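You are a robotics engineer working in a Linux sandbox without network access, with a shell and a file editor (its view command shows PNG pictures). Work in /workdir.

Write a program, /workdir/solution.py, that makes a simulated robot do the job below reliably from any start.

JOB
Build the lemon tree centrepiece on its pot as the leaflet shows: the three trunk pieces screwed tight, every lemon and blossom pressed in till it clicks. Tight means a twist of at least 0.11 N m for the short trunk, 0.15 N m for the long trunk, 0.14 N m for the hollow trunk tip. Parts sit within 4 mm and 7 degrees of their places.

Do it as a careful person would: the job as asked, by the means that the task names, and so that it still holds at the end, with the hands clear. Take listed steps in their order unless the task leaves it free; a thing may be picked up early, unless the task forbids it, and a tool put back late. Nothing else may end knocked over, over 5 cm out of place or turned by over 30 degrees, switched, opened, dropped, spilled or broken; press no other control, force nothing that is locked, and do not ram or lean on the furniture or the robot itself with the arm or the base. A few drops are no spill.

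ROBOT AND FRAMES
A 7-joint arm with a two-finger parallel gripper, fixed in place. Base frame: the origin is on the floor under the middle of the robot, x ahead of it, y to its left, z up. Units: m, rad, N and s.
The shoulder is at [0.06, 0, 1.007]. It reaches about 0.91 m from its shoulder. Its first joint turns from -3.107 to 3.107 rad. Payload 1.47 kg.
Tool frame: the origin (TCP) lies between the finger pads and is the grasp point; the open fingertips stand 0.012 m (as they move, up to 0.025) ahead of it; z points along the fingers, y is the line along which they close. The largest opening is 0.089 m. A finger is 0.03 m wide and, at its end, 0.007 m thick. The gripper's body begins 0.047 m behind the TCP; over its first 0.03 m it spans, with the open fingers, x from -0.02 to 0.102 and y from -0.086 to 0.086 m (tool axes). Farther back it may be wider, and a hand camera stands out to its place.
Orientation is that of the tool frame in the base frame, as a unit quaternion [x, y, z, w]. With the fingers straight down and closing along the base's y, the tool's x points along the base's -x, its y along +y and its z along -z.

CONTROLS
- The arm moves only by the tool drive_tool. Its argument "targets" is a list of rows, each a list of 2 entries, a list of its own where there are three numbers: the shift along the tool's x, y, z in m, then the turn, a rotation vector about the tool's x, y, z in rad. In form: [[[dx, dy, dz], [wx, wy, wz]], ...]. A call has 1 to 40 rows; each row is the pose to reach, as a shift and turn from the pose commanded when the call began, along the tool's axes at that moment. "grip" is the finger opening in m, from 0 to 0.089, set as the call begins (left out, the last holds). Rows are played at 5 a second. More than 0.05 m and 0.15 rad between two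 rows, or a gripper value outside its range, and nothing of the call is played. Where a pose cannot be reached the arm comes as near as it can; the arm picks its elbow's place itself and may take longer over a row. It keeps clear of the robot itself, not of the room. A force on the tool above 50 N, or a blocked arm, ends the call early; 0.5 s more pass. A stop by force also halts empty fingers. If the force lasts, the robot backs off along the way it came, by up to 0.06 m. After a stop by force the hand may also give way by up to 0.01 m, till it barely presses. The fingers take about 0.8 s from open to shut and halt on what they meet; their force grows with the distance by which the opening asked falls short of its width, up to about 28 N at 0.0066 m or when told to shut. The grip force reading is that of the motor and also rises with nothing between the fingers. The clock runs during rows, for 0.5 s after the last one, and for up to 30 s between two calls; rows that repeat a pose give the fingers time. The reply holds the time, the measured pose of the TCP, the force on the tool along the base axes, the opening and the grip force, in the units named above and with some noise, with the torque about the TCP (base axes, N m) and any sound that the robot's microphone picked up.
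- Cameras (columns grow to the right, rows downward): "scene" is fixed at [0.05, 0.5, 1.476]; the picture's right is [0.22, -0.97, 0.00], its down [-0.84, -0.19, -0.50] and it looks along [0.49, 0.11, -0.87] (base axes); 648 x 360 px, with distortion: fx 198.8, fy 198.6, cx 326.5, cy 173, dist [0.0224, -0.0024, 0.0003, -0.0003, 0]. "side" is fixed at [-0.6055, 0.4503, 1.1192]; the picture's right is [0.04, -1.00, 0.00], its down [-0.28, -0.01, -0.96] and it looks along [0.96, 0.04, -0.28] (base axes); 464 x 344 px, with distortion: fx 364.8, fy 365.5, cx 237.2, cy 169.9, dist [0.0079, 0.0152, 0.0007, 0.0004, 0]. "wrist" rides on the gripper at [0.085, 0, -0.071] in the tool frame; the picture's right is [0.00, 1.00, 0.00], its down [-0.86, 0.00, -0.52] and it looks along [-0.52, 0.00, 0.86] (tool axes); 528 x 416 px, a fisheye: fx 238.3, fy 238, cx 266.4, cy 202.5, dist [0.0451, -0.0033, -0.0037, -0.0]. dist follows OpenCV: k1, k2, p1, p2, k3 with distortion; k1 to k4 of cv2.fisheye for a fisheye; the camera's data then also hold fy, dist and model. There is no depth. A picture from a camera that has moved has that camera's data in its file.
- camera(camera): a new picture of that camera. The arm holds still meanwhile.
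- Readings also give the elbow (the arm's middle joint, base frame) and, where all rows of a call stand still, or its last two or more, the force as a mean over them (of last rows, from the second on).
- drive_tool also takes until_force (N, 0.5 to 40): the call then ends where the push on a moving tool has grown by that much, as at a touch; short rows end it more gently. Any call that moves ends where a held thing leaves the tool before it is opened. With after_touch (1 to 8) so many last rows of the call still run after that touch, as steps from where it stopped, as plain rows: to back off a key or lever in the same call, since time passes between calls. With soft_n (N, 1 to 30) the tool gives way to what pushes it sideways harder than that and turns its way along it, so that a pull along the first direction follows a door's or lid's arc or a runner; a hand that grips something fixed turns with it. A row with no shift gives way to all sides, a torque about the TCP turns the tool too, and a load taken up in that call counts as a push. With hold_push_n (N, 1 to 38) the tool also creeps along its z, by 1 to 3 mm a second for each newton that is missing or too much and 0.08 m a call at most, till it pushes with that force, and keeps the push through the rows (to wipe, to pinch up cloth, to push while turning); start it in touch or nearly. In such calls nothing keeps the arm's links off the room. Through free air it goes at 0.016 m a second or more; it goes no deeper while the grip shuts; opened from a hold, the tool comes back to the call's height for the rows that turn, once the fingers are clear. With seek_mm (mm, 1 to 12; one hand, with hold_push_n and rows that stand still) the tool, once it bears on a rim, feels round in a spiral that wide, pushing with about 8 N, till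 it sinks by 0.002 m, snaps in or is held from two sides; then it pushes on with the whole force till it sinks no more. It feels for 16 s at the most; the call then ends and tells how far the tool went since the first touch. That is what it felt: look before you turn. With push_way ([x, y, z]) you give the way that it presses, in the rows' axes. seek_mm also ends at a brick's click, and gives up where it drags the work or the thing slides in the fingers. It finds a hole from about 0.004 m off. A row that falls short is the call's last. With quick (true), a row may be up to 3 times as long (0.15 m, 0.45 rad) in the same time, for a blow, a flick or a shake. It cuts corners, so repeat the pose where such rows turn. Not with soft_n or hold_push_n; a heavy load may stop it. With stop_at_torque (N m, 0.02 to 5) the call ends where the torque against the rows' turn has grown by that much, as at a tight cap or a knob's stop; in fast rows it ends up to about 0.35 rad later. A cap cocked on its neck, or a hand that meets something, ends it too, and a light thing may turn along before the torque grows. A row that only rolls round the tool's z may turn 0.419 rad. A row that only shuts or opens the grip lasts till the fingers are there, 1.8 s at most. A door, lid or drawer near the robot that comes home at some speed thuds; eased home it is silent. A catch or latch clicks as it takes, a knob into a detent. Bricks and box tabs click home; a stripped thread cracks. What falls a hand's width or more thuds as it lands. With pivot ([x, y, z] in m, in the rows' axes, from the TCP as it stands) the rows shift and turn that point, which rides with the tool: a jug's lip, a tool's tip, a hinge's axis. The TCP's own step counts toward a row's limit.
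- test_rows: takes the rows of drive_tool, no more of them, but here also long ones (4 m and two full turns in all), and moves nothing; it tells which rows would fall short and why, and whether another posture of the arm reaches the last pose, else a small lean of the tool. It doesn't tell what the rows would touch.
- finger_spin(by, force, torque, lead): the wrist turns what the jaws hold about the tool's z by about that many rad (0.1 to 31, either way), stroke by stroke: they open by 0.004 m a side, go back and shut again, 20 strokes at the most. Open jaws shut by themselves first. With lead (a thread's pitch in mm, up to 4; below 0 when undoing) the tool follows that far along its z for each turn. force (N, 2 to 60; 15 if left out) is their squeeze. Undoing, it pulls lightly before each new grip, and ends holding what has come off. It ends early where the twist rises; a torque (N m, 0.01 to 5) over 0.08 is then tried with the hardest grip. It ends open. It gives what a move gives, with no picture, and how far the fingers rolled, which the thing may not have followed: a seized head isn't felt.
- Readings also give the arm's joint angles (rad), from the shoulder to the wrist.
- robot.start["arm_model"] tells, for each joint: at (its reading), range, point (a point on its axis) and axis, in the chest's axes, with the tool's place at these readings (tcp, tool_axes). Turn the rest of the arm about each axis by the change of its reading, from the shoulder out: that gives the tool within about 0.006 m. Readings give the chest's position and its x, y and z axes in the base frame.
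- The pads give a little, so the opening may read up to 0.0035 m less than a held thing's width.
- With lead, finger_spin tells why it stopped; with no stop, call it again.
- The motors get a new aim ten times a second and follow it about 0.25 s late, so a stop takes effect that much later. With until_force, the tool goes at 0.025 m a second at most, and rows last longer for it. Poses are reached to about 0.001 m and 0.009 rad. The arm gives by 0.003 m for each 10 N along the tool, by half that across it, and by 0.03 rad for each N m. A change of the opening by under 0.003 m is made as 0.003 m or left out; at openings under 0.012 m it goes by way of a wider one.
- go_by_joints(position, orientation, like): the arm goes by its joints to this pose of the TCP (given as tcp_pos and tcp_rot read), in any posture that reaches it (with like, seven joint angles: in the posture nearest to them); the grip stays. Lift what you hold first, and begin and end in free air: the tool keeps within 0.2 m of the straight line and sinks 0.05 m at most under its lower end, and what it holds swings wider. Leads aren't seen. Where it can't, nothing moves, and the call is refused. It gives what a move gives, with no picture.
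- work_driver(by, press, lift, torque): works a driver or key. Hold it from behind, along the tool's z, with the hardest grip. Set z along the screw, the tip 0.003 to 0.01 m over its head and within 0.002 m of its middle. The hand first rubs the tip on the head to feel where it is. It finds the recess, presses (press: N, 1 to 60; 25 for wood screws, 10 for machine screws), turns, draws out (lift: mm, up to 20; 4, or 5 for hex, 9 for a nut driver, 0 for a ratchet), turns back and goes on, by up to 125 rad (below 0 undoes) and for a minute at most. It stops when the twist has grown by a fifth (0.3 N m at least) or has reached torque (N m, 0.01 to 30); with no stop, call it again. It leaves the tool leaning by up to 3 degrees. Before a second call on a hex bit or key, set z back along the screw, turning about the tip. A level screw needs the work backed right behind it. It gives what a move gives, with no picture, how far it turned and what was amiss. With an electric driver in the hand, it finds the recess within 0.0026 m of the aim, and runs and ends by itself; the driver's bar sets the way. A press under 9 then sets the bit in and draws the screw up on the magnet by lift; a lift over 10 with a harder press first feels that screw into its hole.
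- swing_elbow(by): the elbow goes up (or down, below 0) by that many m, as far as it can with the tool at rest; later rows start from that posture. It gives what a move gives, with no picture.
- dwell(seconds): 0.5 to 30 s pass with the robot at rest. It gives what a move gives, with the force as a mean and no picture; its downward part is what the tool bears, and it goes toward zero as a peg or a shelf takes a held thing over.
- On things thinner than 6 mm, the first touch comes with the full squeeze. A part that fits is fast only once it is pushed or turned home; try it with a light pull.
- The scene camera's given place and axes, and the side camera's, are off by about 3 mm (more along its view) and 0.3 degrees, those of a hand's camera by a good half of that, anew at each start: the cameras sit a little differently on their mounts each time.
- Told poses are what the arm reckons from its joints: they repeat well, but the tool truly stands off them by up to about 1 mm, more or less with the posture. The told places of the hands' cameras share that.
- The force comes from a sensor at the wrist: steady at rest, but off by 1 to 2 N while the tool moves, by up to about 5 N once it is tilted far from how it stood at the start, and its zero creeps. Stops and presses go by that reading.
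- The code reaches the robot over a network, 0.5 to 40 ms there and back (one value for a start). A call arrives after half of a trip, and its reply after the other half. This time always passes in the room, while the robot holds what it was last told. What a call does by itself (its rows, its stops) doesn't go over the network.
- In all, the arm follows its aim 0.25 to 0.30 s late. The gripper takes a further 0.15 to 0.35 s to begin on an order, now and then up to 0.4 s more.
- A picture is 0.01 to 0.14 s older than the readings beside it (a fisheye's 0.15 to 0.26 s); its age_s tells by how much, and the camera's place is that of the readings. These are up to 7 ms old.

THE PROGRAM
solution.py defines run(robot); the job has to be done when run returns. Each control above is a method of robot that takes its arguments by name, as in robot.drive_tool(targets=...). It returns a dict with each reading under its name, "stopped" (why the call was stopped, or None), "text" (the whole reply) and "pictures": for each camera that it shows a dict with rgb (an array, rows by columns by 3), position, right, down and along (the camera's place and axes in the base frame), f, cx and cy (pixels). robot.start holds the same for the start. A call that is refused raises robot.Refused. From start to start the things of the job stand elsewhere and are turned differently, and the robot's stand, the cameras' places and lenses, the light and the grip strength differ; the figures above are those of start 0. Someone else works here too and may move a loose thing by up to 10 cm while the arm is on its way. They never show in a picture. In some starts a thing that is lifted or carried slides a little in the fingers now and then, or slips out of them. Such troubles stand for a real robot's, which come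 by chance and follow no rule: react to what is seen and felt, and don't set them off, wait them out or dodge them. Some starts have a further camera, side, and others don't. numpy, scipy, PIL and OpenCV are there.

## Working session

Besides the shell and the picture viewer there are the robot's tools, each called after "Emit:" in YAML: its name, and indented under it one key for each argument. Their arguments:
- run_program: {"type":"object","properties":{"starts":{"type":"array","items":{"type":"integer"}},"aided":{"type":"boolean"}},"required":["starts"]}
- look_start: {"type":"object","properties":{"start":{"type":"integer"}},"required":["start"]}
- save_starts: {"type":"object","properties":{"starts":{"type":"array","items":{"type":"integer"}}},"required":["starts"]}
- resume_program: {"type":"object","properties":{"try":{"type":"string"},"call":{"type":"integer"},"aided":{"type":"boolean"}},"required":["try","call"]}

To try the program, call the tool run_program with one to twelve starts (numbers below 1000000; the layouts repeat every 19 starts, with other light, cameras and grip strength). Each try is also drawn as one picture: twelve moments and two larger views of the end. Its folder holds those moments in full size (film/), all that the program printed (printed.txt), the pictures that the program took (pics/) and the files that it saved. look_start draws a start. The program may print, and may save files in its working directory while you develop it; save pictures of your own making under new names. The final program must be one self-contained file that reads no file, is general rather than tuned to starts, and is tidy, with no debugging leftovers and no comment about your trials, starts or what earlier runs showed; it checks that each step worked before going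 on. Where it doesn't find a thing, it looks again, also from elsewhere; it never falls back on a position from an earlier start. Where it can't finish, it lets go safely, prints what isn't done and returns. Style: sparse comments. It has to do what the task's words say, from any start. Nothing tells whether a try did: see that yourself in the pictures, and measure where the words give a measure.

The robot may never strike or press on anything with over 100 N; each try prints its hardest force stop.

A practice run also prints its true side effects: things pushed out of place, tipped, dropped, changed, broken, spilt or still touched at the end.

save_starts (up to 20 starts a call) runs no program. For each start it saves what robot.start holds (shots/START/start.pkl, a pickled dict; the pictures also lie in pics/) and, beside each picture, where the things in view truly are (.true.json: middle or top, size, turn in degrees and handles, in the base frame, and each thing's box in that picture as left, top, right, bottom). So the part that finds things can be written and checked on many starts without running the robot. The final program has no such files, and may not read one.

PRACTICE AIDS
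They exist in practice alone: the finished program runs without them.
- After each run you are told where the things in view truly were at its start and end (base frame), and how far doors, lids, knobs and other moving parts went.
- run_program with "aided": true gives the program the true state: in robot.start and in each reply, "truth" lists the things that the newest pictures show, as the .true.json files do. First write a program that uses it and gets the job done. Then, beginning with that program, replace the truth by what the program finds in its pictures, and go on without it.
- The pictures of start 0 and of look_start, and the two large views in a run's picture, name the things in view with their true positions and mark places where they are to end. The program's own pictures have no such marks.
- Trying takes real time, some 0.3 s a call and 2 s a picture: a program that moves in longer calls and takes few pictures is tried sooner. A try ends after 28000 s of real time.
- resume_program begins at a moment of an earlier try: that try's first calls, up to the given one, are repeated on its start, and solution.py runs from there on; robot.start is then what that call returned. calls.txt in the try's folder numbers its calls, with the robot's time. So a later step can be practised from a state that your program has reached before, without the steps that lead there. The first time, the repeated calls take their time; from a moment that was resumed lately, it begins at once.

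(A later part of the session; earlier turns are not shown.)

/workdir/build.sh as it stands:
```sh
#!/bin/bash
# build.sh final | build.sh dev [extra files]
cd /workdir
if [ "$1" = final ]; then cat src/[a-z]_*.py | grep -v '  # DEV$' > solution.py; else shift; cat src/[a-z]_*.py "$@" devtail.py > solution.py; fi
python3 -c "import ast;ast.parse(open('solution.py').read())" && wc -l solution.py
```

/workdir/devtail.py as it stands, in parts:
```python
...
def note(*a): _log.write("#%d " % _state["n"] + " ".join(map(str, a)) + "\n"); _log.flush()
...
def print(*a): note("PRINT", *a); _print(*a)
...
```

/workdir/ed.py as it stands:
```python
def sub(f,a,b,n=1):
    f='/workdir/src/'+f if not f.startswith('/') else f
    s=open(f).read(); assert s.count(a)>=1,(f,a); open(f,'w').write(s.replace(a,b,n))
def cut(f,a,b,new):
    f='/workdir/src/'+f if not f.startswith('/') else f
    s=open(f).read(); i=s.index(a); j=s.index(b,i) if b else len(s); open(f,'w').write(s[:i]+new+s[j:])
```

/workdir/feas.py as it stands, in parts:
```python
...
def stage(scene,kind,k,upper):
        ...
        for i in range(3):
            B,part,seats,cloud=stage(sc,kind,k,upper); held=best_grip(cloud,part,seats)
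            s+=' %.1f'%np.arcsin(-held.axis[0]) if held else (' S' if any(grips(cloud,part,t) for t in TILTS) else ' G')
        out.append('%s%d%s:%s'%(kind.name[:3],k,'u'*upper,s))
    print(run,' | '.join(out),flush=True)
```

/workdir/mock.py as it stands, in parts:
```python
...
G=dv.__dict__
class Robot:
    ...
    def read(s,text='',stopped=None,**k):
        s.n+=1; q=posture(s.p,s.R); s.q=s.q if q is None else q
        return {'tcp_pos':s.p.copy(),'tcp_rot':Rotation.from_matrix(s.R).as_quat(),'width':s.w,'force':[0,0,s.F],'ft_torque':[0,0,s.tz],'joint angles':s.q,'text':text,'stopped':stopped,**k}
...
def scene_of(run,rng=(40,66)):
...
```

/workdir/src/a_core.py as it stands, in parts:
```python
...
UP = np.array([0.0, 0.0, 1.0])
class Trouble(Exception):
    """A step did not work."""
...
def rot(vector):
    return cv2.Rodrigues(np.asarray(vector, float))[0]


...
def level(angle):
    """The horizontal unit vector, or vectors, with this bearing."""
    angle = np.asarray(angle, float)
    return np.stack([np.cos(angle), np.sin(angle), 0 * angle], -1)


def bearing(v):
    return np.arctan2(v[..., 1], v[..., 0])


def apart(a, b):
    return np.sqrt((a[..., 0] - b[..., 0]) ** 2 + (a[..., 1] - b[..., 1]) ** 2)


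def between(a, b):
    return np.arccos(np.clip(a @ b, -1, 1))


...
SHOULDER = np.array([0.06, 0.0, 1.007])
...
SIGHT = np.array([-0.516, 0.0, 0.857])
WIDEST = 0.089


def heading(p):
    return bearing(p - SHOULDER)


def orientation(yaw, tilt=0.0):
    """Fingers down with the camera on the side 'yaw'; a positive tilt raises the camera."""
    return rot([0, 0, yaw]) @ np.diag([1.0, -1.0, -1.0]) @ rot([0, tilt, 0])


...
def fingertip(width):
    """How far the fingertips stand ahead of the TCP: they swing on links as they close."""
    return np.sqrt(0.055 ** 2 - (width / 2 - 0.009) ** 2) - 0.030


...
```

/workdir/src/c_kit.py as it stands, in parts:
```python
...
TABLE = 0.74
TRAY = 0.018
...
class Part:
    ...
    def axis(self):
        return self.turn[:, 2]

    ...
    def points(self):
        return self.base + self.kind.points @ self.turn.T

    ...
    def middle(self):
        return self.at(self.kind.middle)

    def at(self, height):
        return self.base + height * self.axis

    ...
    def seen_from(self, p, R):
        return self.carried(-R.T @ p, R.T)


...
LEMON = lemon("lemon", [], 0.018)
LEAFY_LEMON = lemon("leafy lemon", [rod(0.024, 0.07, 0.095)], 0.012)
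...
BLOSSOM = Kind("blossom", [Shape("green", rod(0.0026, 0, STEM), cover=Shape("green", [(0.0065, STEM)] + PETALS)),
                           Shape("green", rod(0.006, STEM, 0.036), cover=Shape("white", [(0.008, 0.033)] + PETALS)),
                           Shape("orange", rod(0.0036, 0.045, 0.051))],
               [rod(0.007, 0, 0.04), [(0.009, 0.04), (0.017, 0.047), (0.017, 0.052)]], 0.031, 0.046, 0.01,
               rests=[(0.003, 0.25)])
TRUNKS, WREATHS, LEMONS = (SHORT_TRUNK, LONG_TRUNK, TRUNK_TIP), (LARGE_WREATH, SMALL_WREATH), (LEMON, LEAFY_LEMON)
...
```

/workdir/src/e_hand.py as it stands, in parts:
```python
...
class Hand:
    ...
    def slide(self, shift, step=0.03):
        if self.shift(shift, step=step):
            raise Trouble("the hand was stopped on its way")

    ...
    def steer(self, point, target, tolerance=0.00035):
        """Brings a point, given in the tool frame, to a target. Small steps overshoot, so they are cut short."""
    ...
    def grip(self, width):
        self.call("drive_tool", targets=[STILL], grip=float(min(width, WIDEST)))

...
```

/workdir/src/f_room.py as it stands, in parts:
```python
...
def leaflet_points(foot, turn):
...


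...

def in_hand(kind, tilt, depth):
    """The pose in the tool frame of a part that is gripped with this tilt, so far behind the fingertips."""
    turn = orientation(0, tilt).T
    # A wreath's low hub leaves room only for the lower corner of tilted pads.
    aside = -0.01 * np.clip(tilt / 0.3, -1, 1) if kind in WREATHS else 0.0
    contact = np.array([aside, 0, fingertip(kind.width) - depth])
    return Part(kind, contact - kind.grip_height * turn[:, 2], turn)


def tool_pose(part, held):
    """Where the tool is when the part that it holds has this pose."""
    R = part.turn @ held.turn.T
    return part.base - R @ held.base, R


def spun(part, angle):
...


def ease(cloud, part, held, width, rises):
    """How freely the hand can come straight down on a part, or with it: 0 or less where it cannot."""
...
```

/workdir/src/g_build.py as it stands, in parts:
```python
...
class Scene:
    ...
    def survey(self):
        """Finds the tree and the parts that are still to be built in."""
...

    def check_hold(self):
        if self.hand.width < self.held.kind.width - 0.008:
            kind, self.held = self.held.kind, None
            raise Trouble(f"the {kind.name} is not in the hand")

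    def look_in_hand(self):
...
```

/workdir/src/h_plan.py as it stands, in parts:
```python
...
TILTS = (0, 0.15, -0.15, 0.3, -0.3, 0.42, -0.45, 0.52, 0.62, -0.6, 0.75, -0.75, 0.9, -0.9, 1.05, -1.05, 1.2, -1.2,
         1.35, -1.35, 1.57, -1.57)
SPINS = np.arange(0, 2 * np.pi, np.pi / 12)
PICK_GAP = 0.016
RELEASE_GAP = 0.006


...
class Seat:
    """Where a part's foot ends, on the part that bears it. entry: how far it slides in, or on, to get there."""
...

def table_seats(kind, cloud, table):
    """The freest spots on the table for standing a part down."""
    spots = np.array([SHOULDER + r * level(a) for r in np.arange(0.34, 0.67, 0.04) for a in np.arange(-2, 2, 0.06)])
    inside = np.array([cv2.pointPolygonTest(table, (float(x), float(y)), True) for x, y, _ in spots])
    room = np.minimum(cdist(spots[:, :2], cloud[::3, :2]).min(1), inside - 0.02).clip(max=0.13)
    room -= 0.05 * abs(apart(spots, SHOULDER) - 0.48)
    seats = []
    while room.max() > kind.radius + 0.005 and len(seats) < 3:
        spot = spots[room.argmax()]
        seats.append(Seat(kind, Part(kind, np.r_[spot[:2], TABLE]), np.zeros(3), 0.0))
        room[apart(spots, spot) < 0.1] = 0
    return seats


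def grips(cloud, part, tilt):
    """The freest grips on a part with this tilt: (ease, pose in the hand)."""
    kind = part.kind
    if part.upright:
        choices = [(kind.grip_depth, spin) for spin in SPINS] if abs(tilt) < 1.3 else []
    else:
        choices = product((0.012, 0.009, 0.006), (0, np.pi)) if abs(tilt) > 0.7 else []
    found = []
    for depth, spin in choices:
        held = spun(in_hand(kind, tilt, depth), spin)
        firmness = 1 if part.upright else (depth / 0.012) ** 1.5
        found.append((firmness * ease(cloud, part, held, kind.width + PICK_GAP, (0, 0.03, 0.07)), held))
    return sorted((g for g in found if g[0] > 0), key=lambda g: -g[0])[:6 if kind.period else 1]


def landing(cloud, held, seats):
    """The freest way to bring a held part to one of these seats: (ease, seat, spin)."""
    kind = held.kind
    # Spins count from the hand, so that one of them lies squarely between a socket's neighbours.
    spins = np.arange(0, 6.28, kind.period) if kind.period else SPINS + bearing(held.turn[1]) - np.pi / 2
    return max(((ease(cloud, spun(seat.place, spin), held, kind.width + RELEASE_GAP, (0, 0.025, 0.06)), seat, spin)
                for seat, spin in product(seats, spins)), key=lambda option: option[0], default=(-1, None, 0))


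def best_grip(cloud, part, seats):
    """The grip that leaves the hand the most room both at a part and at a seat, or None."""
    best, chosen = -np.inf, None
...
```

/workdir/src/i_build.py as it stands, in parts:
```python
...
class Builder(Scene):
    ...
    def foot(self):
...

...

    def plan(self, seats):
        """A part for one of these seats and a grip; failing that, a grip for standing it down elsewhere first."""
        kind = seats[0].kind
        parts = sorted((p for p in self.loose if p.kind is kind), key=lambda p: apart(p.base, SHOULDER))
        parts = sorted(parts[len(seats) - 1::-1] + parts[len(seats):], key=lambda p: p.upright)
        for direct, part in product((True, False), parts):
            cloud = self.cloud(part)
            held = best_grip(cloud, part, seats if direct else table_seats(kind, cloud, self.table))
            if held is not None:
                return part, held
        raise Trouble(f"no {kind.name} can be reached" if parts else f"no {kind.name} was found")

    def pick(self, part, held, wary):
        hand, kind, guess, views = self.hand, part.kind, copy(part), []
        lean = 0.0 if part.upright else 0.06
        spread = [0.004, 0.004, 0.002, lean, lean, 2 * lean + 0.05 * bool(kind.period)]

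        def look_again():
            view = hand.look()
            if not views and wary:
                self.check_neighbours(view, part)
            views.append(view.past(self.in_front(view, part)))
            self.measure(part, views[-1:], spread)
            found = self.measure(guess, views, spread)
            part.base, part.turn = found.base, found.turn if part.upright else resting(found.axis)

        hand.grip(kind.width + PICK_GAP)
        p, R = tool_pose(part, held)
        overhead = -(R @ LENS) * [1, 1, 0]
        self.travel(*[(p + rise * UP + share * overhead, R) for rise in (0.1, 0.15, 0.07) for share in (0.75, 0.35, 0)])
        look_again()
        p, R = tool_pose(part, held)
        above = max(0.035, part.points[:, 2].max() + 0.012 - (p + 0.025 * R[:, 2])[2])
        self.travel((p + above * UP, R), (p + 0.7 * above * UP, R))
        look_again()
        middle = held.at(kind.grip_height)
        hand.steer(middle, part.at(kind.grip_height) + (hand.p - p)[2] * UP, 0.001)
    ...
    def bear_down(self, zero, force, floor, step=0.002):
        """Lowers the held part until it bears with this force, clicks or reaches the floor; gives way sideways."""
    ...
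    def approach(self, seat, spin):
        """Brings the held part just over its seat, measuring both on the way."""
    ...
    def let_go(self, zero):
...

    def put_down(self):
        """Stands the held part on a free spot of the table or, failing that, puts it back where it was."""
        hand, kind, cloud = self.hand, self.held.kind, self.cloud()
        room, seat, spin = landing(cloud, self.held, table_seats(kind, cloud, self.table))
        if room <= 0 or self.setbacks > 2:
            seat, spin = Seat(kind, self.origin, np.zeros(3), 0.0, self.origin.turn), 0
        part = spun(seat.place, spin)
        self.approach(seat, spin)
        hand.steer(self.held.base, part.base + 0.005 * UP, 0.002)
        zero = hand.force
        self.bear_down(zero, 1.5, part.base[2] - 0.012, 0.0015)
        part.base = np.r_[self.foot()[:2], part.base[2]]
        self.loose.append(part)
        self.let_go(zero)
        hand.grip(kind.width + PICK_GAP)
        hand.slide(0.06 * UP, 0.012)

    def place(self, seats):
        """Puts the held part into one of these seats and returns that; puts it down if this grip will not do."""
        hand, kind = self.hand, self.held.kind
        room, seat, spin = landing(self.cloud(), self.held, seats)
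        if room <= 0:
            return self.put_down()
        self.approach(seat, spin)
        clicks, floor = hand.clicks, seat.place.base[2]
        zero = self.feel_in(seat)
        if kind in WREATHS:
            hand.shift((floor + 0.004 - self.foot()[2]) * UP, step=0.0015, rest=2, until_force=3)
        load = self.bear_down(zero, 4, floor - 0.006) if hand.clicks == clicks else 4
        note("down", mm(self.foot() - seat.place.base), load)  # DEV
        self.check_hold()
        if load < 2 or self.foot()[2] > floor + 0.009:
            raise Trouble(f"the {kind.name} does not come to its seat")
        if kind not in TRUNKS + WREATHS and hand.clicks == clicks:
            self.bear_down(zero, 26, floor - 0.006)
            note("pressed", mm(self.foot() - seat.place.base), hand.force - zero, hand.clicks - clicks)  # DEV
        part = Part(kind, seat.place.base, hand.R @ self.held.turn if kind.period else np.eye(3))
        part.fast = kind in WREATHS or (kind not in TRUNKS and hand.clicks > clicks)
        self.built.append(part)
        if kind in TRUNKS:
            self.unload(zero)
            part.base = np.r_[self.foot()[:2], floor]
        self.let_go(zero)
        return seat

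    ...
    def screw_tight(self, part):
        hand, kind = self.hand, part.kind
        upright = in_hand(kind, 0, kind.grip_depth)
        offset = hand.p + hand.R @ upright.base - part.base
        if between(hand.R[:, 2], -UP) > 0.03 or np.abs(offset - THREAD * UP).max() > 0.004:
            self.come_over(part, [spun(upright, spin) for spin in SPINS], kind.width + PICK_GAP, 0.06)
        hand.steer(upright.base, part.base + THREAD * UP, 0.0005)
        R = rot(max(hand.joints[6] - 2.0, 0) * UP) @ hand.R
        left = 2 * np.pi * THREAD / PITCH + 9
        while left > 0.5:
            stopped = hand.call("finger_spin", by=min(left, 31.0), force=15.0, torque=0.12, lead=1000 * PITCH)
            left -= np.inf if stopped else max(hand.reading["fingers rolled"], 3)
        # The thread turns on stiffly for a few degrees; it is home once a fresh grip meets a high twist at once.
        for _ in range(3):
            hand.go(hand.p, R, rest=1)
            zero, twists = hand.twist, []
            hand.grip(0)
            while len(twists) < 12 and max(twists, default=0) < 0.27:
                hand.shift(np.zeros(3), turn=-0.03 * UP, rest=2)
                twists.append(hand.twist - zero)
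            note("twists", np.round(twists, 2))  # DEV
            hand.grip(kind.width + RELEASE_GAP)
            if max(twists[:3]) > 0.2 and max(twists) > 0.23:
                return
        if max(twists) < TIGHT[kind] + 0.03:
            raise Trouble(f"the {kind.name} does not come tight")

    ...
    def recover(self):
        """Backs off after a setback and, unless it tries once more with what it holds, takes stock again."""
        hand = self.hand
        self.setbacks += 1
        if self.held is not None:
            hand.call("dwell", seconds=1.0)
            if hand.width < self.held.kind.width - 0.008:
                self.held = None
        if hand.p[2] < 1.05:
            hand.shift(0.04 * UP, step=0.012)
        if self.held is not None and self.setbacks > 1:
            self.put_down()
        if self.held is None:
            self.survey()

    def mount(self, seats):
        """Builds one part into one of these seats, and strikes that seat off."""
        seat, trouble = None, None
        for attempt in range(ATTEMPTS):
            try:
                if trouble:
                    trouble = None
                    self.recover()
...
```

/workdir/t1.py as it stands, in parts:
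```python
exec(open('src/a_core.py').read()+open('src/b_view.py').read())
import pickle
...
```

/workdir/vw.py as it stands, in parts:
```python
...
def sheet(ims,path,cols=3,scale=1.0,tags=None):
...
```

View /workdir/start0/pics/000_scene.png

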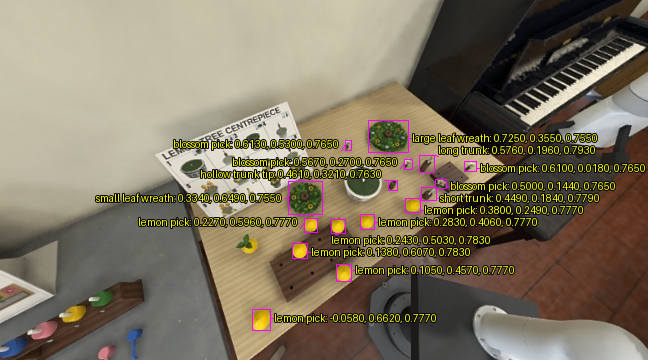

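```bash
cd /workdir && cat > /tmp/a.py <<'E'
from ed import *
cut('f_room.py','def in_hand(','def tool_pose','''def grip_on(part, R, depth):
    """The pose in the tool frame of a part that is gripped with this orientation, so far behind the fingertips."""
    kind = part.kind
    # Close over a surface, there is room only for the lower corner of tilted pads.
    low = kind in WREATHS or not (part.upright or kind in LEMONS)
    contact = [-0.01 * low * np.clip(R[2, 0] / 0.3, -1, 1), 0, fingertip(kind.width) - depth]
    return part.seen_from(part.at(kind.grip_height) - R @ contact, R)


def is_askew(held):
    return abs(held.axis[1]) > 0.2


def opening(held):
    """How wide the fingers open to come down round a part."""
    x, y, _ = held.points.T
    return 2 * abs(y[abs(x) < 0.022]).max() + 0.01 if is_askew(held) else held.kind.width + PICK_GAP


''')
sub('a_core.py','''WIDEST = 0.089
''','''WIDEST = 0.089
PICK_GAP = 0.016
RELEASE_GAP = 0.006
''')
sub('h_plan.py','''PICK_GAP = 0.016
RELEASE_GAP = 0.006
''','')
cut('h_plan.py','def table_seats',None,'''def table_seats(kind, cloud, table):
    """The freest spots on the table for standing a part down."""
    spots = np.array([SHOULDER + r * level(a) for r in np.arange(0.34, 0.67, 0.04) for a in np.arange(-2, 2, 0.06)])
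    inside = np.array([cv2.pointPolygonTest(table, (float(x), float(y)), True) for x, y, _ in spots])
    room = np.minimum(cdist(spots[:, :2], cloud[::3, :2]).min(1), inside - 0.04).clip(max=0.13)
    room -= 0.05 * abs(apart(spots, SHOULDER) - 0.5)
    seats = []
    while room.max() > kind.radius + 0.005 and len(seats) < 3:
        spot = spots[room.argmax()]
        seats.append(Seat(kind, Part(kind, np.r_[spot[:2], TABLE]), np.zeros(3), 0.0))
        room[apart(spots, spot) < 0.1] = 0
    return seats


def beds(part, spots):
    """Ways to lay a lying part down on these spots, just as it lies but turned round the vertical."""
    floor = TABLE + TRAY * (part.points[:, 2].min() > TABLE + TRAY / 2)
    for spot, angle in product(spots, (2.6, -2.6, 1.9, -1.9, 1.0, -1.0)):
        turn = rot((heading(spot.bearer.base) + angle - bearing(part.axis)) * UP)
        offset = turn @ (part.base - np.r_[part.middle[:2], floor])
        yield Seat(part.kind, spot.bearer, offset, 0.0, turn @ part.turn)


def rated_grips(cloud, part, orientations):
    """The grips on a part with these orientations that the hand has room for: (ease, pose in the hand)."""
    found = []
    for R, depth in product(orientations, [part.kind.grip_depth] if part.upright else (0.012, 0.009, 0.006, 0.004)):
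        held = grip_on(part, R, depth)
        if R[2, 2] < -0.35 and opening(held) < WIDEST:
            firmness = 1 if part.upright else (depth / 0.012) ** 1.5
            found.append((firmness * ease(cloud, part, held, opening(held), (0, 0.03, 0.07)), held))
    return sorted((g for g in found if g[0] > 0), key=lambda g: -g[0])


def landing(cloud, held, seats):
    """The freest way to bring a held part to one of these seats: (ease, seat, spin)."""
    kind, options = held.kind, [(-1, None, 0)]
    # Spins count from the hand, so that one of them lies squarely between a socket's neighbours.
    spins = np.arange(0, 6.28, kind.period) if kind.period else SPINS + bearing(held.turn[1]) - np.pi / 2
    width = opening(held) if is_askew(held) else kind.width + RELEASE_GAP
    for seat in seats:
        place = seat.place
        # Near seats suit more grips, so they are kept for last.
        favour = 1 + 3 * (apart(place.base, SHOULDER) - apart(seat.bearer.base, SHOULDER))
        options += [(favour * ease(cloud, spun(place, spin), held, width, (0, 0.025, 0.06)), seat, spin)
                    for spin in (spins if place.upright else [0])]
    return max(options, key=lambda option: option[0])


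def lean_of(part, held):
    return between(tool_pose(part, held)[1][:, 2], -UP)


def best_grip(cloud, part, seats):
    """The square grip that leaves the hand the most room both at a part and at a seat, or None."""
    best, chosen = -np.inf, None
    for tilt in TILTS:
        if best < 1.3 - abs(tilt):
            orientations = [part.turn @ orientation(spin, tilt) for spin in (SPINS if part.upright else (0, np.pi))]
            for first, held in rated_grips(cloud, part, orientations)[:6 if part.kind.period else 1]:
                second = landing(cloud, held, seats)[0]
                score = min(first, second) + 0.1 * (first + second) - max(abs(tilt), lean_of(part, held))
                if second > 0 and score > best:
                    best, chosen = score, held
    if chosen: note("plan", part.kind.name, part.base, "score %.2f" % best, "tilt %.2f" % np.arcsin(-chosen.axis[0]), "entry", seats[0].entry)  # DEV
    return chosen


def fetching_grip(cloud, part, spots, seats):
    """Any grip on a lying part, and a bed for it from which it can be brought to one of the seats; or None."""
    orientations = [orientation(bearing(part.axis) + spin, tilt) for spin in SPINS for tilt in TILTS[::3]]
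    grips = sorted(rated_grips(cloud, part, orientations),
                   key=lambda g: 0.5 * lean_of(part, g[1]) + 0.7 * abs(g[1].axis[1]) - g[0])
    for bed in beds(part, spots):
        held = next((held for _, held in grips[:12] if landing(cloud, held, [bed])[0] > 0.2), None)
        if held is not None and best_grip(cloud, bed.place, seats) is not None:
            return held, [bed]
    return None


def first_leg(cloud, part, seats, spots, detours):
    """A grip on a part and where to bring it, on a way to the seats with the given detours; or None."""
    goal = spots if "stand" in detours else seats
    if "lay" in detours:
        return None if part.upright else fetching_grip(cloud, part, spots, goal)
    held = best_grip(cloud, part, goal)
    return held and (held, goal)
''')
cut('i_build.py','    def plan(self','    def pick(self','''    def plan(self, seats):
        """A part for one of these seats, a grip on it, and the seats or a stopover to bring it to."""
        kind = seats[0].kind
        parts = sorted((p for p in self.loose if p.kind is kind), key=lambda p: apart(p.base, SHOULDER))
        parts = sorted(parts[len(seats) - 1::-1] + parts[len(seats):], key=lambda p: p.upright)
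        for detours, part in product(((), ("lay",), ("stand",), ("lay", "stand")), parts):
            cloud = self.cloud(part)
            leg = first_leg(cloud, part, seats, table_seats(kind, cloud, self.table), detours)
            if leg:
                note("detours", detours)  # DEV
                return part, *leg
        raise Trouble(f"no {kind.name} can be reached" if parts else f"no {kind.name} was found")

''')
sub('i_build.py','''        hand.grip(kind.width + PICK_GAP)
        p, R = tool_pose(part, held)
        overhead''','''        hand.grip(opening(held))
        p, R = tool_pose(part, held)
        overhead''')
cut('i_build.py','    def put_down(self','    def place(self','''    def put_down(self, spots=None):
        """Sets the held part on a free spot of the table or, failing that, back where it was."""
        hand, kind, cloud = self.hand, self.held.kind, self.cloud()
        room, seat, spin = landing(cloud, self.held, spots or table_seats(kind, cloud, self.table))
        if room <= 0 or self.setbacks > 2 or (is_askew(self.held) and not spots):
            seat, spin = Seat(kind, self.origin, np.zeros(3), 0.0, self.origin.turn), 0
        part, width = spun(seat.place, spin), opening(self.held)
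        self.approach(seat, spin)
        hand.steer(self.held.base, part.base + 0.005 * UP, 0.002)
        zero = hand.force
        self.bear_down(zero, 1.5, part.base[2] - 0.012, 0.0015)
        part.base = np.r_[self.foot()[:2], part.base[2]]
        self.loose.append(part)
        self.let_go(zero)
        hand.grip(width)
        hand.slide(0.06 * UP, 0.012)

''')
sub('i_build.py','''        kind, self.held = self.held.kind, None
        self.hand.grip(kind.width + RELEASE_GAP)
''','''        width, self.held = max(self.hand.width, self.held.kind.width), None
        self.hand.grip(width + RELEASE_GAP)
''')
sub('i_build.py','''        upright = in_hand(kind, 0, kind.grip_depth)
''','''        upright = grip_on(part, orientation(0), kind.grip_depth)
''')
sub('i_build.py','''            if hand.width < self.held.kind.width - 0.008:
                self.held = None''','''            if self.is_empty():
                self.held = None''')
sub('g_build.py','''    def check_hold(self):
        if self.hand.width < self.held.kind.width - 0.008:''','''    def is_empty(self):
        return self.hand.width < (0.004 if is_askew(self.held) else self.held.kind.width - 0.008)

    def check_hold(self):
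        if self.is_empty():''')
sub('i_build.py','''                    if self.held is None:
                        self.pick(*self.plan(seats), wary=attempt == 0)
                    seat = self.place(seats)
''','''                    if self.held is None:
                        part, held, goal = self.plan(seats)
                        self.pick(part, held, wary=attempt == 0)
                        if goal is not seats:
                            self.put_down(goal)
                    if self.held is not None:
                        seat = self.place(seats)
                    if seat is None and not self.loose[-1].upright:
                        self.survey()
''')
sub('i_build.py','''        if room <= 0:
            return self.put_down()''','''        if room <= 0 or is_askew(self.held):
            return self.put_down()''')
s=open('/workdir/feas.py').read()
a=s.index("            B,part,seats,cloud=stage(sc,kind,k,upper); held"); b=s.index("        out.append")
s=s[:a]+'''            B,part,seats,cloud=stage(sc,kind,k,upper); B.loose=[p for p in B.loose if p is part or p.kind is not kind]; det=[]; G['note']=lambda *a:det.append(a[1]) if a[0]=='detours' else None
            try: _,held,goal=B.plan(seats); s+=' %s%.1f'%(''.join(d[0].upper() for d in det[0]),np.arcsin(-held.axis[0]))
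            except Trouble: s+=' FAIL(r%.2f)'%apart(part.middle,SHOULDER)
'''+s[b:]
open('/workdir/feas.py','w').write(s)
E
python3 -c "exec(open('/tmp/a.py').read())"; ./build.sh dev
(time python3 feas.py 1 021_start38 021_start39 021_start41 > /tmp/f1 2>&1 & python3 feas.py 2 021_start42 021_start43 021_start44 > /tmp/f2 2>&1; wait); cat /tmp/f1 /tmp/f2
```

```text
1656 solution.py
021_start38 lem0: -1.2 0.8 -1.1 | lem2: 1.2 0.7 L-0.7 | lem3: L0.8 -1.3 FAIL(r0.57) | blo0: -0.9 L-1.3 0.4 | blo2: FAIL(r0.56) 1.6 L1.3 | blo3: FAIL(r0.83) FAIL(r0.75) FAIL(r0.88) | lem0u: -1.6 -1.6 1.1 | lem2u: 1.2 1.1 L-1.2 | lea0: FAIL(r0.82) 0.9 0.7
021_start39 lem0: 0.9 -1.6 -1.6 | lem2: L-0.8 -1.2 -1.2 | lem3: L1.0 FAIL(r0.52) 1.6 | blo0: L1.3 L-1.3 L-1.3 | blo2: L0.8 S0.6 L-1.3 | blo3: L0.6 S0.6 S0.6 | lem0u: -1.4 1.6 -1.4 | lem2u: 1.6 -1.6 -1.2 | lea0: L1.1 1.2 L1.2
021_start41 lem0: 1.3 1.1 -1.2 | lem2: 1.6 0.8 -1.1 | lem3: L0.6 0.9 L1.1 | blo0: -1.0 L-1.3 -0.7 | blo2: L-1.3 L-1.3 S0.6 | blo3: L1.3 L-1.3 FAIL(r0.62) | lem0u: -1.2 0.8 -1.6 | lem2u: L1.1 1.2 FAIL(r0.90) | lea0: L0.6 FAIL(r0.85) 1.2
021_start42 lem0: -1.6 -1.2 -1.2 | lem2: -1.6 -1.4 -1.4 | lem3: FAIL(r0.69) FAIL(r0.69) L0.7 | blo0: L1.2 L-0.5 0.5 | blo2: FAIL(r0.45) L1.3 S0.6 | blo3: S-0.7 S-1.2 L-1.3 | lem0u: 1.2 1.2 1.2 | lem2u: 1.6 -1.6 -1.4 | lea0: FAIL(r0.91) FAIL(r0.90) L-1.3
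021_start43 lem0: -1.6 L1.1 -1.2 | lem2: L-0.7 L1.3 0.9 | lem3: 0.5 1.4 -1.2 | blo0: L0.2 L-1.3 L1.3 | blo2: L-1.3 L1.3 -0.7 | blo3: L0.2 L0.6 L-0.5 | lem0u: 0.9 -1.2 0.8 | lem2u: FAIL(r0.71) FAIL(r0.78) FAIL(r0.83) | lea0: L-1.3 L-1.3 1.1
021_start44 lem0: 0.5 1.4 L1.1 | lem2: 0.9 0.9 0.8 | lem3: L0.8 L-1.2 1.3 | blo0: L1.3 L1.3 L1.3 | blo2: L0.2 L-1.3 L1.3 | blo3: L-1.3 -0.8 -0.7 | lem0u: 1.2 L1.3 L1.1 | lem2u: 1.2 -1.6 L-0.7 | lea0: 1.2 1.2 1.4
real	3m49.700s
user	3m46.920s
sys	0m1.062s
```

```bash
cd /workdir && cat > /tmp/a.py <<'E'
from ed import *
sub('f_room.py','def grip_on(part, R, depth):','def grip_on(part, R, depth, aside=0.0):')
cut('f_room.py','    kind = part.kind\n    # Close over','def is_askew','''    contact = [aside, 0, fingertip(part.kind.width) - depth]
    return part.seen_from(part.at(part.kind.grip_height) - R @ contact, R)


''')
cut('h_plan.py','    found = []\n    for R, depth in product','def landing','''    kind, found = part.kind, []
    depths = [kind.grip_depth] if part.upright else (0.012, 0.008, 0.005)
    # Close over a surface, there may be room only for the lower corner of tilted pads.
    corners = [0.01] if kind in WREATHS else [0] if part.upright or kind in LEMONS else [0, 0.01]
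    for R, depth, corner in product(orientations, depths, corners):
        held = grip_on(part, R, depth, -corner * np.clip(R[2, 0] / 0.3, -1, 1))
        if R[2, 2] < -0.35 and opening(held) < WIDEST:
            firmness = 1 if part.upright else (depth / 0.012) ** 1.5 * (1 - 20 * corner)
            found.append((firmness * ease(cloud, part, held, opening(held), (0, 0.03, 0.07)), held))
    return sorted((g for g in found if g[0] > 0), key=lambda g: -g[0])


''')
sub('h_plan.py','[:6 if part.kind.period else 1]:','[:1 if part.upright and not part.kind.period else 6]:')
sub('h_plan.py','''    orientations = [orientation(bearing(part.axis) + spin, tilt) for spin in SPINS for tilt in TILTS[::3]]''','''    orientations = [orientation(bearing(part.axis) + spin, tilt) for spin in SPINS
                    for tilt in (0, 0.3, -0.3, 0.6, 0.85, 1.05)]''')
E
python3 -c "exec(open('/tmp/a.py').read())"; ./build.sh dev
cat > /tmp/b.py <<'E'
import sys
from feas import *
ims=[]
for run in sys.argv[2:]:
    sc=scene_of(run); im=np.full((480,720,3),255,np.uint8); out=''
    px=lambda p:tuple(int(v) for v in (360-p[1]*400,470-p[0]*400))
    for q in np.r_[leaflet_points(sc[1],sc[2])]: cv2.circle(im,px(q),1,(200,200,200),-1)
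    for q in sc[4]: cv2.circle(im,px(q),1,(60,100,160),-1)
    cv2.polylines(im,[np.array([px(q) for q in sc[3]])],True,(0,0,0)); cv2.circle(im,px(sc[0]),35,(0,160,0),2); cv2.circle(im,px(SHOULDER),int(.72*400),(255,200,200)); cv2.circle(im,px(SHOULDER),4,0,-1)
    for p in sc[5]: cv2.circle(im,px(p.base),int(p.kind.radius*400),(0,200,220) if p.kind is LEMON else (0,120,0),1)
    for kind,k,upper in [(BLOSSOM,0,0),(BLOSSOM,3,0),(LEMON,2,1),(LEAFY_LEMON,0,0)]:
        out+=' |'
        for i in range(6):
            B,part,seats,cloud=stage(sc,kind,k,upper); B.loose=[p for p in B.loose if p is part or p.kind is not kind]; det=[]; G['note']=lambda *a:det.append(a[1]) if a[0]=='detours' else None
            try: _,held,goal=B.plan(seats); out+=' %s%.1f'%(''.join(d[0].upper() for d in det[0]),np.arcsin(-held.axis[0])); c=(0,160,0) if det[0] else (200,0,0)
            except Trouble: out+=' FAIL(r%.2f)'%apart(part.middle,SHOULDER); c=(0,0,255)
            cv2.arrowedLine(im,px(part.base),px(part.at(kind.height)),c,1 if kind is BLOSSOM else 2)
    ims.append(im); print(run,out,flush=True)
sheet(ims,'/tmp/f%s.png'%sys.argv[1],1)
E
cp /tmp/b.py feas2.py
(time python3 feas2.py 1 021_start38 021_start39 021_start41 > /tmp/f1 2>&1 & python3 feas2.py 2 021_start42 021_start43 021_start44 > /tmp/f2 2>&1; wait); cat /tmp/f1 /tmp/f2; python3 -c "
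import cv2,numpy as np; cv2.imwrite('/workdir/v/a.png',np.hstack([cv2.imread('/tmp/f%d.png'%i) for i in (1,2)]))"
```

```text
1657 solution.py
021_start38  | L0.8 0.6 0.6 0.6 0.6 -0.9 | FAIL(r0.84) FAIL(r0.89) FAIL(r0.88) FAIL(r0.70) S0.6 S0.7 | L1.3 1.2 1.2 L-1.3 -1.2 -1.2 | L-0.7 L-1.3 1.2 FAIL(r0.78) L-1.3 L-1.3
021_start39  | 1.6 0.6 0.6 L-0.8 0.6 1.6 | L0.6 L-1.0 0.4 -0.9 -1.2 LS1.3 | L-1.0 L-1.0 L-1.0 L-1.0 L-0.6 1.2 | -1.6 -1.2 -1.6 -1.4 -1.6 -1.4
021_start41  | 0.7 0.7 L-0.6 L-0.6 -0.7 -0.8 | -1.2 L0.8 0.3 -0.6 -1.3 0.9 | L-0.5 1.2 1.1 L0.5 1.2 L-0.9 | L0.7 1.2 0.9 1.2 -1.6 -1.2
021_start42  | -0.7 0.7 0.6 0.6 1.6 -0.6 | 0.6 S-1.1 0.6 0.6 -1.2 L1.3 | -1.4 FAIL(r0.90) L-0.9 L-0.7 L-0.6 L0.6 | 0.9 L-1.3 L-0.9 FAIL(r0.88) L-1.3 FAIL(r0.82)
021_start43  | 0.8 L1.3 -0.9 0.6 1.2 L-0.6 | LS0.6 S0.6 FAIL(r0.82) -1.2 0.3 -1.2 | L-0.7 FAIL(r0.86) L0.6 FAIL(r0.77) 1.6 L-0.9 | L-0.9 0.8 L-0.9 -1.6 1.2 L-1.2
021_start44  | 0.9 L-0.6 0.6 0.7 0.7 0.6 | L1.5 0.6 L0.6 0.6 -0.6 L-0.8 | -1.4 -1.2 L-1.2 L1.2 1.2 1.6 | -1.6 -1.2 0.8 1.2 -1.6 -1.6
real	5m49.416s
user	5m45.838s
sys	0m1.593s
```

View /workdir/v/a.png

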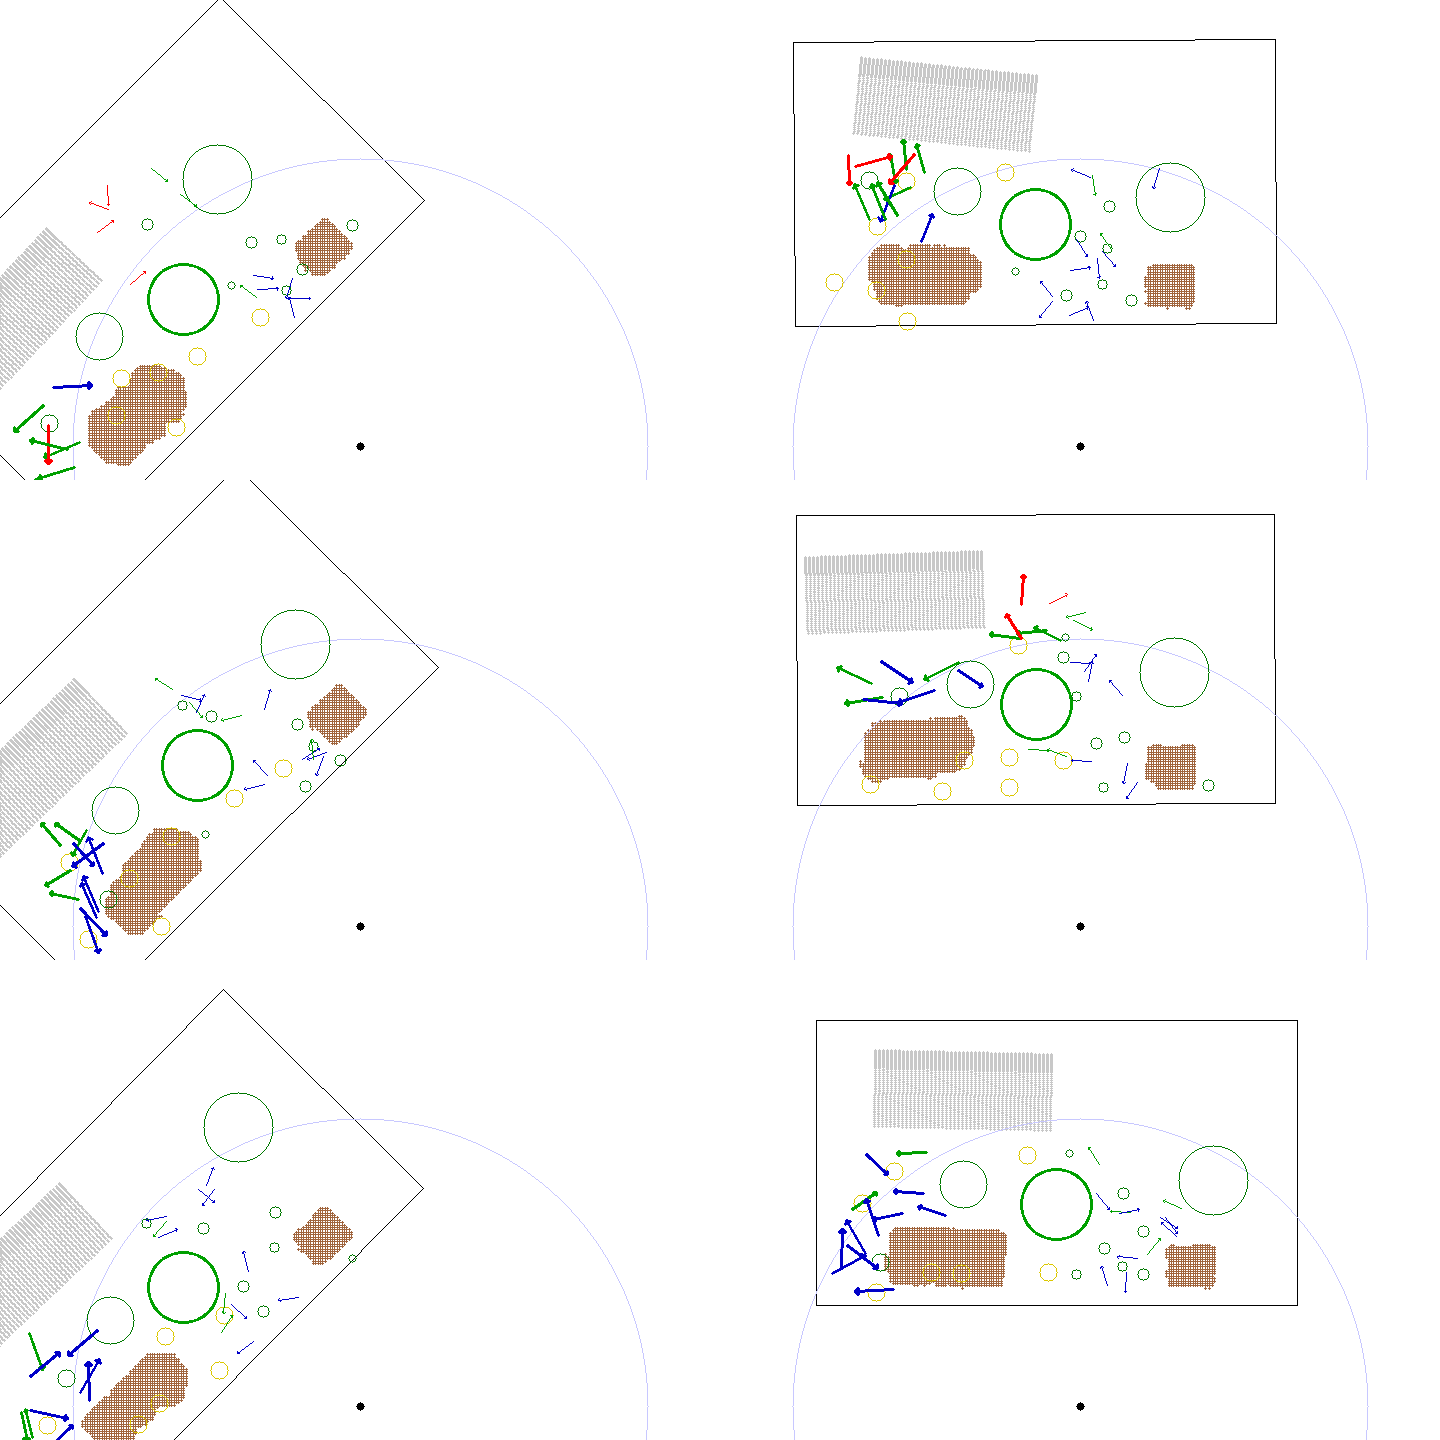

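```bash
cd /workdir && (time python3 mock.py 021_start38 021_start39 021_start41 023_start45 023_start46 023_start47 > /tmp/f1 2>&1 & python3 mock.py 021_start42 021_start43 021_start44 023_start48 023_start49 023_start50 > /tmp/f2 2>&1; wait); cat /tmp/f1 /tmp/f2
```

```text
021_start38 ok calls 573 looks 117 27s sh1.33/-0.00 la1.07/-0.30 lo1.52/-0.00 le1.40/-0.00 le1.36/-0.00 le1.32/-0.00 le1.04/-0.00 bl0.39/-0.30 bl0.40/0.30 bl0.26/0.30 bl0.23/0.30 sm1.38/0.00 tr1.16/0.15 le1.46/-0.00 le1.33/-0.00 le1.20/-0.00 le1.19/-0.30
021_start39 ok calls 562 looks 117 25s sh1.34/-0.00 la1.22/-0.15 lo1.48/-0.00 le1.39/-0.00 le1.32/-0.00 le1.01/-0.00 le1.02/-0.00 bl0.39/0.30 bl0.39/0.30 bl0.25/0.30 bl0.25/0.30 sm1.38/-0.00 tr1.33/-0.00 le1.27/-0.15 le1.44/-0.00 le1.20/-0.00 le1.43/-0.00
021_start41 ok calls 568 looks 117 25s sh1.34/-0.00 la1.06/-0.30 lo1.52/-0.00 le1.16/-0.00 le1.38/-0.00 le0.96/-0.00 le1.07/-0.00 bl0.41/0.30 bl0.38/0.30 bl0.26/0.30 bl0.23/0.30 sm1.38/0.00 tr1.33/-0.00 le1.13/-0.30 le1.41/-0.00 le1.20/-0.00 le1.32/-0.15
023_start45 ok calls 565 looks 117 19s sh1.34/-0.00 la1.22/-0.15 lo1.41/-0.00 le1.35/-0.00 le1.30/-0.00 le1.33/-0.00 le1.05/-0.00 bl0.34/0.30 bl0.39/0.30 bl0.24/0.30 bl0.24/0.30 sm1.38/-0.00 tr1.33/-0.00 le1.28/-0.15 le1.34/-0.00 le1.21/-0.00 le1.33/-0.15
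023_start46 ok calls 565 looks 117 21s sh1.33/-0.00 la0.82/-0.52 lo1.48/-0.00 le1.32/-0.00 le1.33/-0.00 le1.20/-0.00 le1.07/-0.00 bl0.40/0.30 bl0.38/0.30 bl0.27/0.30 bl0.24/0.30 sm1.37/-0.00 tr1.33/-0.00 le1.12/-0.30 le1.07/-0.30 le1.21/-0.00 le1.46/-0.00
023_start47 ok calls 564 looks 117 21s sh1.34/-0.00 la0.92/-0.42 lo1.52/-0.00 le1.35/-0.00 le1.34/-0.00 le1.28/-0.00 le1.07/-0.00 bl0.40/0.30 bl0.36/0.30 bl0.27/0.30 bl0.23/0.30 sm1.37/-0.00 tr1.33/-0.00 le1.31/-0.15 le1.41/-0.00 le0.86/-0.30 le1.05/-0.42
021_start42 ok calls 575 looks 117 27s sh1.32/-0.00 la1.38/0.00 lo1.51/-0.00 le1.31/-0.00 le1.39/-0.00 le1.27/-0.00 le1.08/-0.00 bl0.41/-0.30 bl0.35/0.30 bl0.28/0.30 bl0.22/0.30 sm1.38/0.00 tr1.13/0.15 le0.91/-0.42 le1.21/-0.15 le1.05/-0.15 le0.81/-0.62
021_start43 Setback: no lemon can be reached
Setback: no lemon can be reached
Setback: no lemon can be reached
Setback: no lemon can be reached
Setback: no lemon can be reached
Setback: no lemon can be reached
Setback: no lemon can be reached
Setback: no lemon can be reached
Setback: no lemon can be reached
Setback: no lemon can be reached
FAIL no lemon can be reached at 16 calls 537 looks 111 54s sh1.31/-0.00 la1.38/0.00 lo1.52/-0.00 le1.49/-0.00 le1.39/-0.00 le1.30/-0.00 le1.06/-0.00 bl0.40/0.30 bl0.39/0.30 bl0.27/0.30 bl1.33/-0.00* bl0.23/0.30 sm1.38/0.00 tr1.18/-0.15 le1.33/-0.00 le1.37/-0.00
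021_start44 ok calls 577 looks 117 21s sh1.25/-0.00 la1.38/0.00 lo1.47/-0.00 le1.45/-0.00 le1.33/-0.00 le1.31/-0.00 le1.06/-0.00 bl0.41/0.30 bl0.39/0.30 bl0.26/0.30 bl0.24/0.30 sm1.38/0.00 tr1.18/0.15 le1.29/-0.15 le1.25/-0.15 le0.78/0.30 le1.42/-0.00
023_start48 Setback: no lemon was found
Setback: no lemon was found
Setback: no lemon was found
Setback: no lemon was found
Setback: no lemon was found
Setback: no lemon was found
Setback: no lemon was found
Setback: no lemon was found
Setback: no lemon was found
Setback: no lemon was found
FAIL no lemon was found at 16 calls 508 looks 105 20s sh1.34/-0.00 la1.23/-0.15 lo1.50/-0.00 le1.36/-0.00 le1.37/-0.00 le1.34/-0.00 le0.91/-0.00 bl0.40/0.30 bl0.39/0.30 bl0.26/0.30 bl0.24/0.30 sm1.38/-0.00 tr1.33/-0.00 le1.28/-0.15 le1.44/-0.00
023_start49 Setback: no short trunk can be reached
Setback: no short trunk can be reached
Setback: no short trunk can be reached
Setback: no short trunk can be reached
Setback: no short trunk can be reached
Setback: no short trunk can be reached
Setback: no short trunk can be reached
Setback: no short trunk can be reached
Setback: no short trunk can be reached
Setback: no short trunk can be reached
FAIL no short trunk can be reached at 1 calls 2 looks 0 7s 
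023_start50 ok calls 568 looks 117 17s sh1.32/-0.00 la1.38/-0.00 lo1.22/-0.15 le1.35/-0.00 le1.42/-0.00 le1.25/-0.00 le1.09/-0.00 bl0.41/0.30 bl0.37/0.30 bl0.29/0.30 bl0.22/0.30 sm1.38/-0.00 tr1.33/-0.00 le1.15/-0.30 le1.38/-0.00 le1.22/-0.00 le1.40/-0.00
real	2m21.575s
user	2m1.669s
sys	0m18.153s
```

```bash
cd /workdir && grep -h "found\|PRINT" runs/023_start48/log.txt | head -20;  grep -h "found\|PRINT\|plan" runs/023_start49/log.txt | head -22; cat > /tmp/b.py <<'E'
from mock import *
for r in ('023_start48','023_start49'):
    sc=scene_of(r); print(r,sc[0]); 
    for p in sc[5]: print(p.kind.name,p.base,p.upright)
E
python3 -c "exec(open('/tmp/b.py').read())"
```

```text
#75 found lemon [0.4426 0.0958 0.7402] 0.82 
#75 found lemon [0.6957 0.0611 0.7405] 0.81 
#75 found lemon [0.6084 0.507  0.7397] 0.80 
#75 found lemon [0.3237 0.5175 0.7405] 0.78 
#75 found lemon [0.6472 0.2518 0.7411] 0.78 
#75 found lemon [0.4148 0.6266 0.7402] 0.77 
#75 found lemon [0.5135 0.5822 0.739 ] 0.71 
#75 found leafy lemon [0.4773 0.5054 0.7444] 0.66 
#75 found blossom [ 0.6157 -0.0708  0.7394] 0.56 
#75 found blossom [ 0.5074 -0.1064  0.7395] 0.54 
#75 found blossom [ 0.3983 -0.341   0.7398] 0.52 
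#75 found blossom [ 0.3687 -0.152   0.7398] 0.48 
#75 found large wreath [ 0.7301 -0.2578  0.7404] 0.74 
#75 found small wreath [0.6067 0.3569 0.74  ] 0.77 
#75 found short trunk [ 0.5653 -0.2296  0.74  ] 0.71 
#75 found long trunk [ 0.4713 -0.1596  0.7393] 0.72 
#75 found trunk tip [0.3743 0.0304 0.7393] 0.83 
#361 found lemon [0.4428 0.0958 0.7391] 0.83 
#361 found lemon [0.696  0.0612 0.74  ] 0.80 
#361 found lemon [0.3237 0.5175 0.7409] 0.79 
#76 found lemon [ 0.474  -0.0139  0.7403] 0.82 
#76 found lemon [0.4148 0.3532 0.7398] 0.81 
#76 found lemon [0.4157 0.271  0.7405] 0.79 
#76 found lemon [0.4671 0.1788 0.745 ] 0.79 
#76 found lemon [0.664  0.3906 0.7392] 0.78 
#76 found lemon [0.4249 0.4922 0.739 ] 0.77 
#76 found lemon [0.6421 0.1376 0.7397] 0.77 
#76 found leafy lemon [0.6511 0.5483 0.7396] 0.66 
#76 found blossom [ 0.4575 -0.0952  0.7399] 0.45 
#76 found blossom [ 0.4056 -0.0479  0.74  ] 0.45 
#76 found blossom [ 0.5686 -0.1336  0.7399] 0.35 
#76 found blossom [ 0.6104 -0.2153  0.74  ] 0.31 
#76 found large wreath [ 0.7494 -0.2737  0.7388] 0.75 
#76 found small wreath [0.6529 0.2545 0.739 ] 0.74 
#76 found short trunk [0.3895 0.1636 0.7399] 0.59 
#76 found long trunk [ 0.4304 -0.2018  0.7398] 0.64 
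#76 found trunk tip [0.426  0.0583 0.7397] 0.76 
#76 plan blossom [ 0.4575 -0.0952  0.7399] score 1.46 tilt -0.00 entry 0.0
#105 plan short trunk [0.3895 0.1636 0.7399] score 1.26 tilt -0.00 entry 0.0
#131 plan blossom [ 0.5686 -0.1336  0.7399] score 1.54 tilt -0.00 entry 0.0
#157 plan long trunk [ 0.4304 -0.2018  0.7398] score 1.56 tilt -0.00 entry 0.0
#178 plan trunk tip [0.426  0.0583 0.7397] score 1.42 tilt -0.00 entry 0.0
023_start48 [0.5642 0.1096 0.7395]
large wreath [ 0.7322 -0.2564  0.74  ] True
small wreath [0.6062 0.3556 0.74  ] True
lemon [0.4412 0.0976 0.74  ] True
lemon [0.3242 0.5176 0.74  ] True
lemon [0.6932 0.0616 0.74  ] True
lemon [0.6422 0.2506 0.74  ] True
leafy lemon [0.4712 0.4966 0.74  ] True
lemon [0.6032 0.4996 0.74  ] True
lemon [0.4112 0.6196 0.74  ] True
leafy lemon [0.4892 0.5296 0.74  ] True
blossom [ 0.5072 -0.1064  0.74  ] True
blossom [ 0.6152 -0.0704  0.74  ] True
blossom [ 0.3962 -0.3404  0.74  ] True
blossom [ 0.3692 -0.1514  0.74  ] True
short trunk [ 0.5642 -0.2294  0.74  ] True
long trunk [ 0.4682 -0.1574  0.74  ] True
trunk tip [0.3752 0.0286 0.74  ] True
023_start49 [0.6138 0.0097 0.7385]
large wreath [ 0.7458 -0.2753  0.74  ] True
small wreath [0.6498 0.2527 0.74  ] True
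lemon [ 0.4758 -0.0143  0.74  ] True
lemon [0.4188 0.2707 0.74  ] True
lemon [0.4668 0.1807 0.74  ] True
lemon [0.4158 0.3517 0.74  ] True
lemon [0.4218 0.4867 0.74  ] True
lemon [0.6348 0.1357 0.74  ] True
lemon [0.6738 0.3997 0.74  ] True
lemon [0.6468 0.3757 0.74  ] True
blossom [ 0.4578 -0.0953  0.74  ] True
blossom [ 0.4068 -0.0473  0.74  ] True
blossom [ 0.5658 -0.1343  0.74  ] True
blossom [ 0.6108 -0.2183  0.74  ] True
short trunk [0.4488 0.1567 0.74  ] True
long trunk [0.4248 0.0577 0.74  ] True
trunk tip [ 0.4308 -0.2033  0.74  ] True
```

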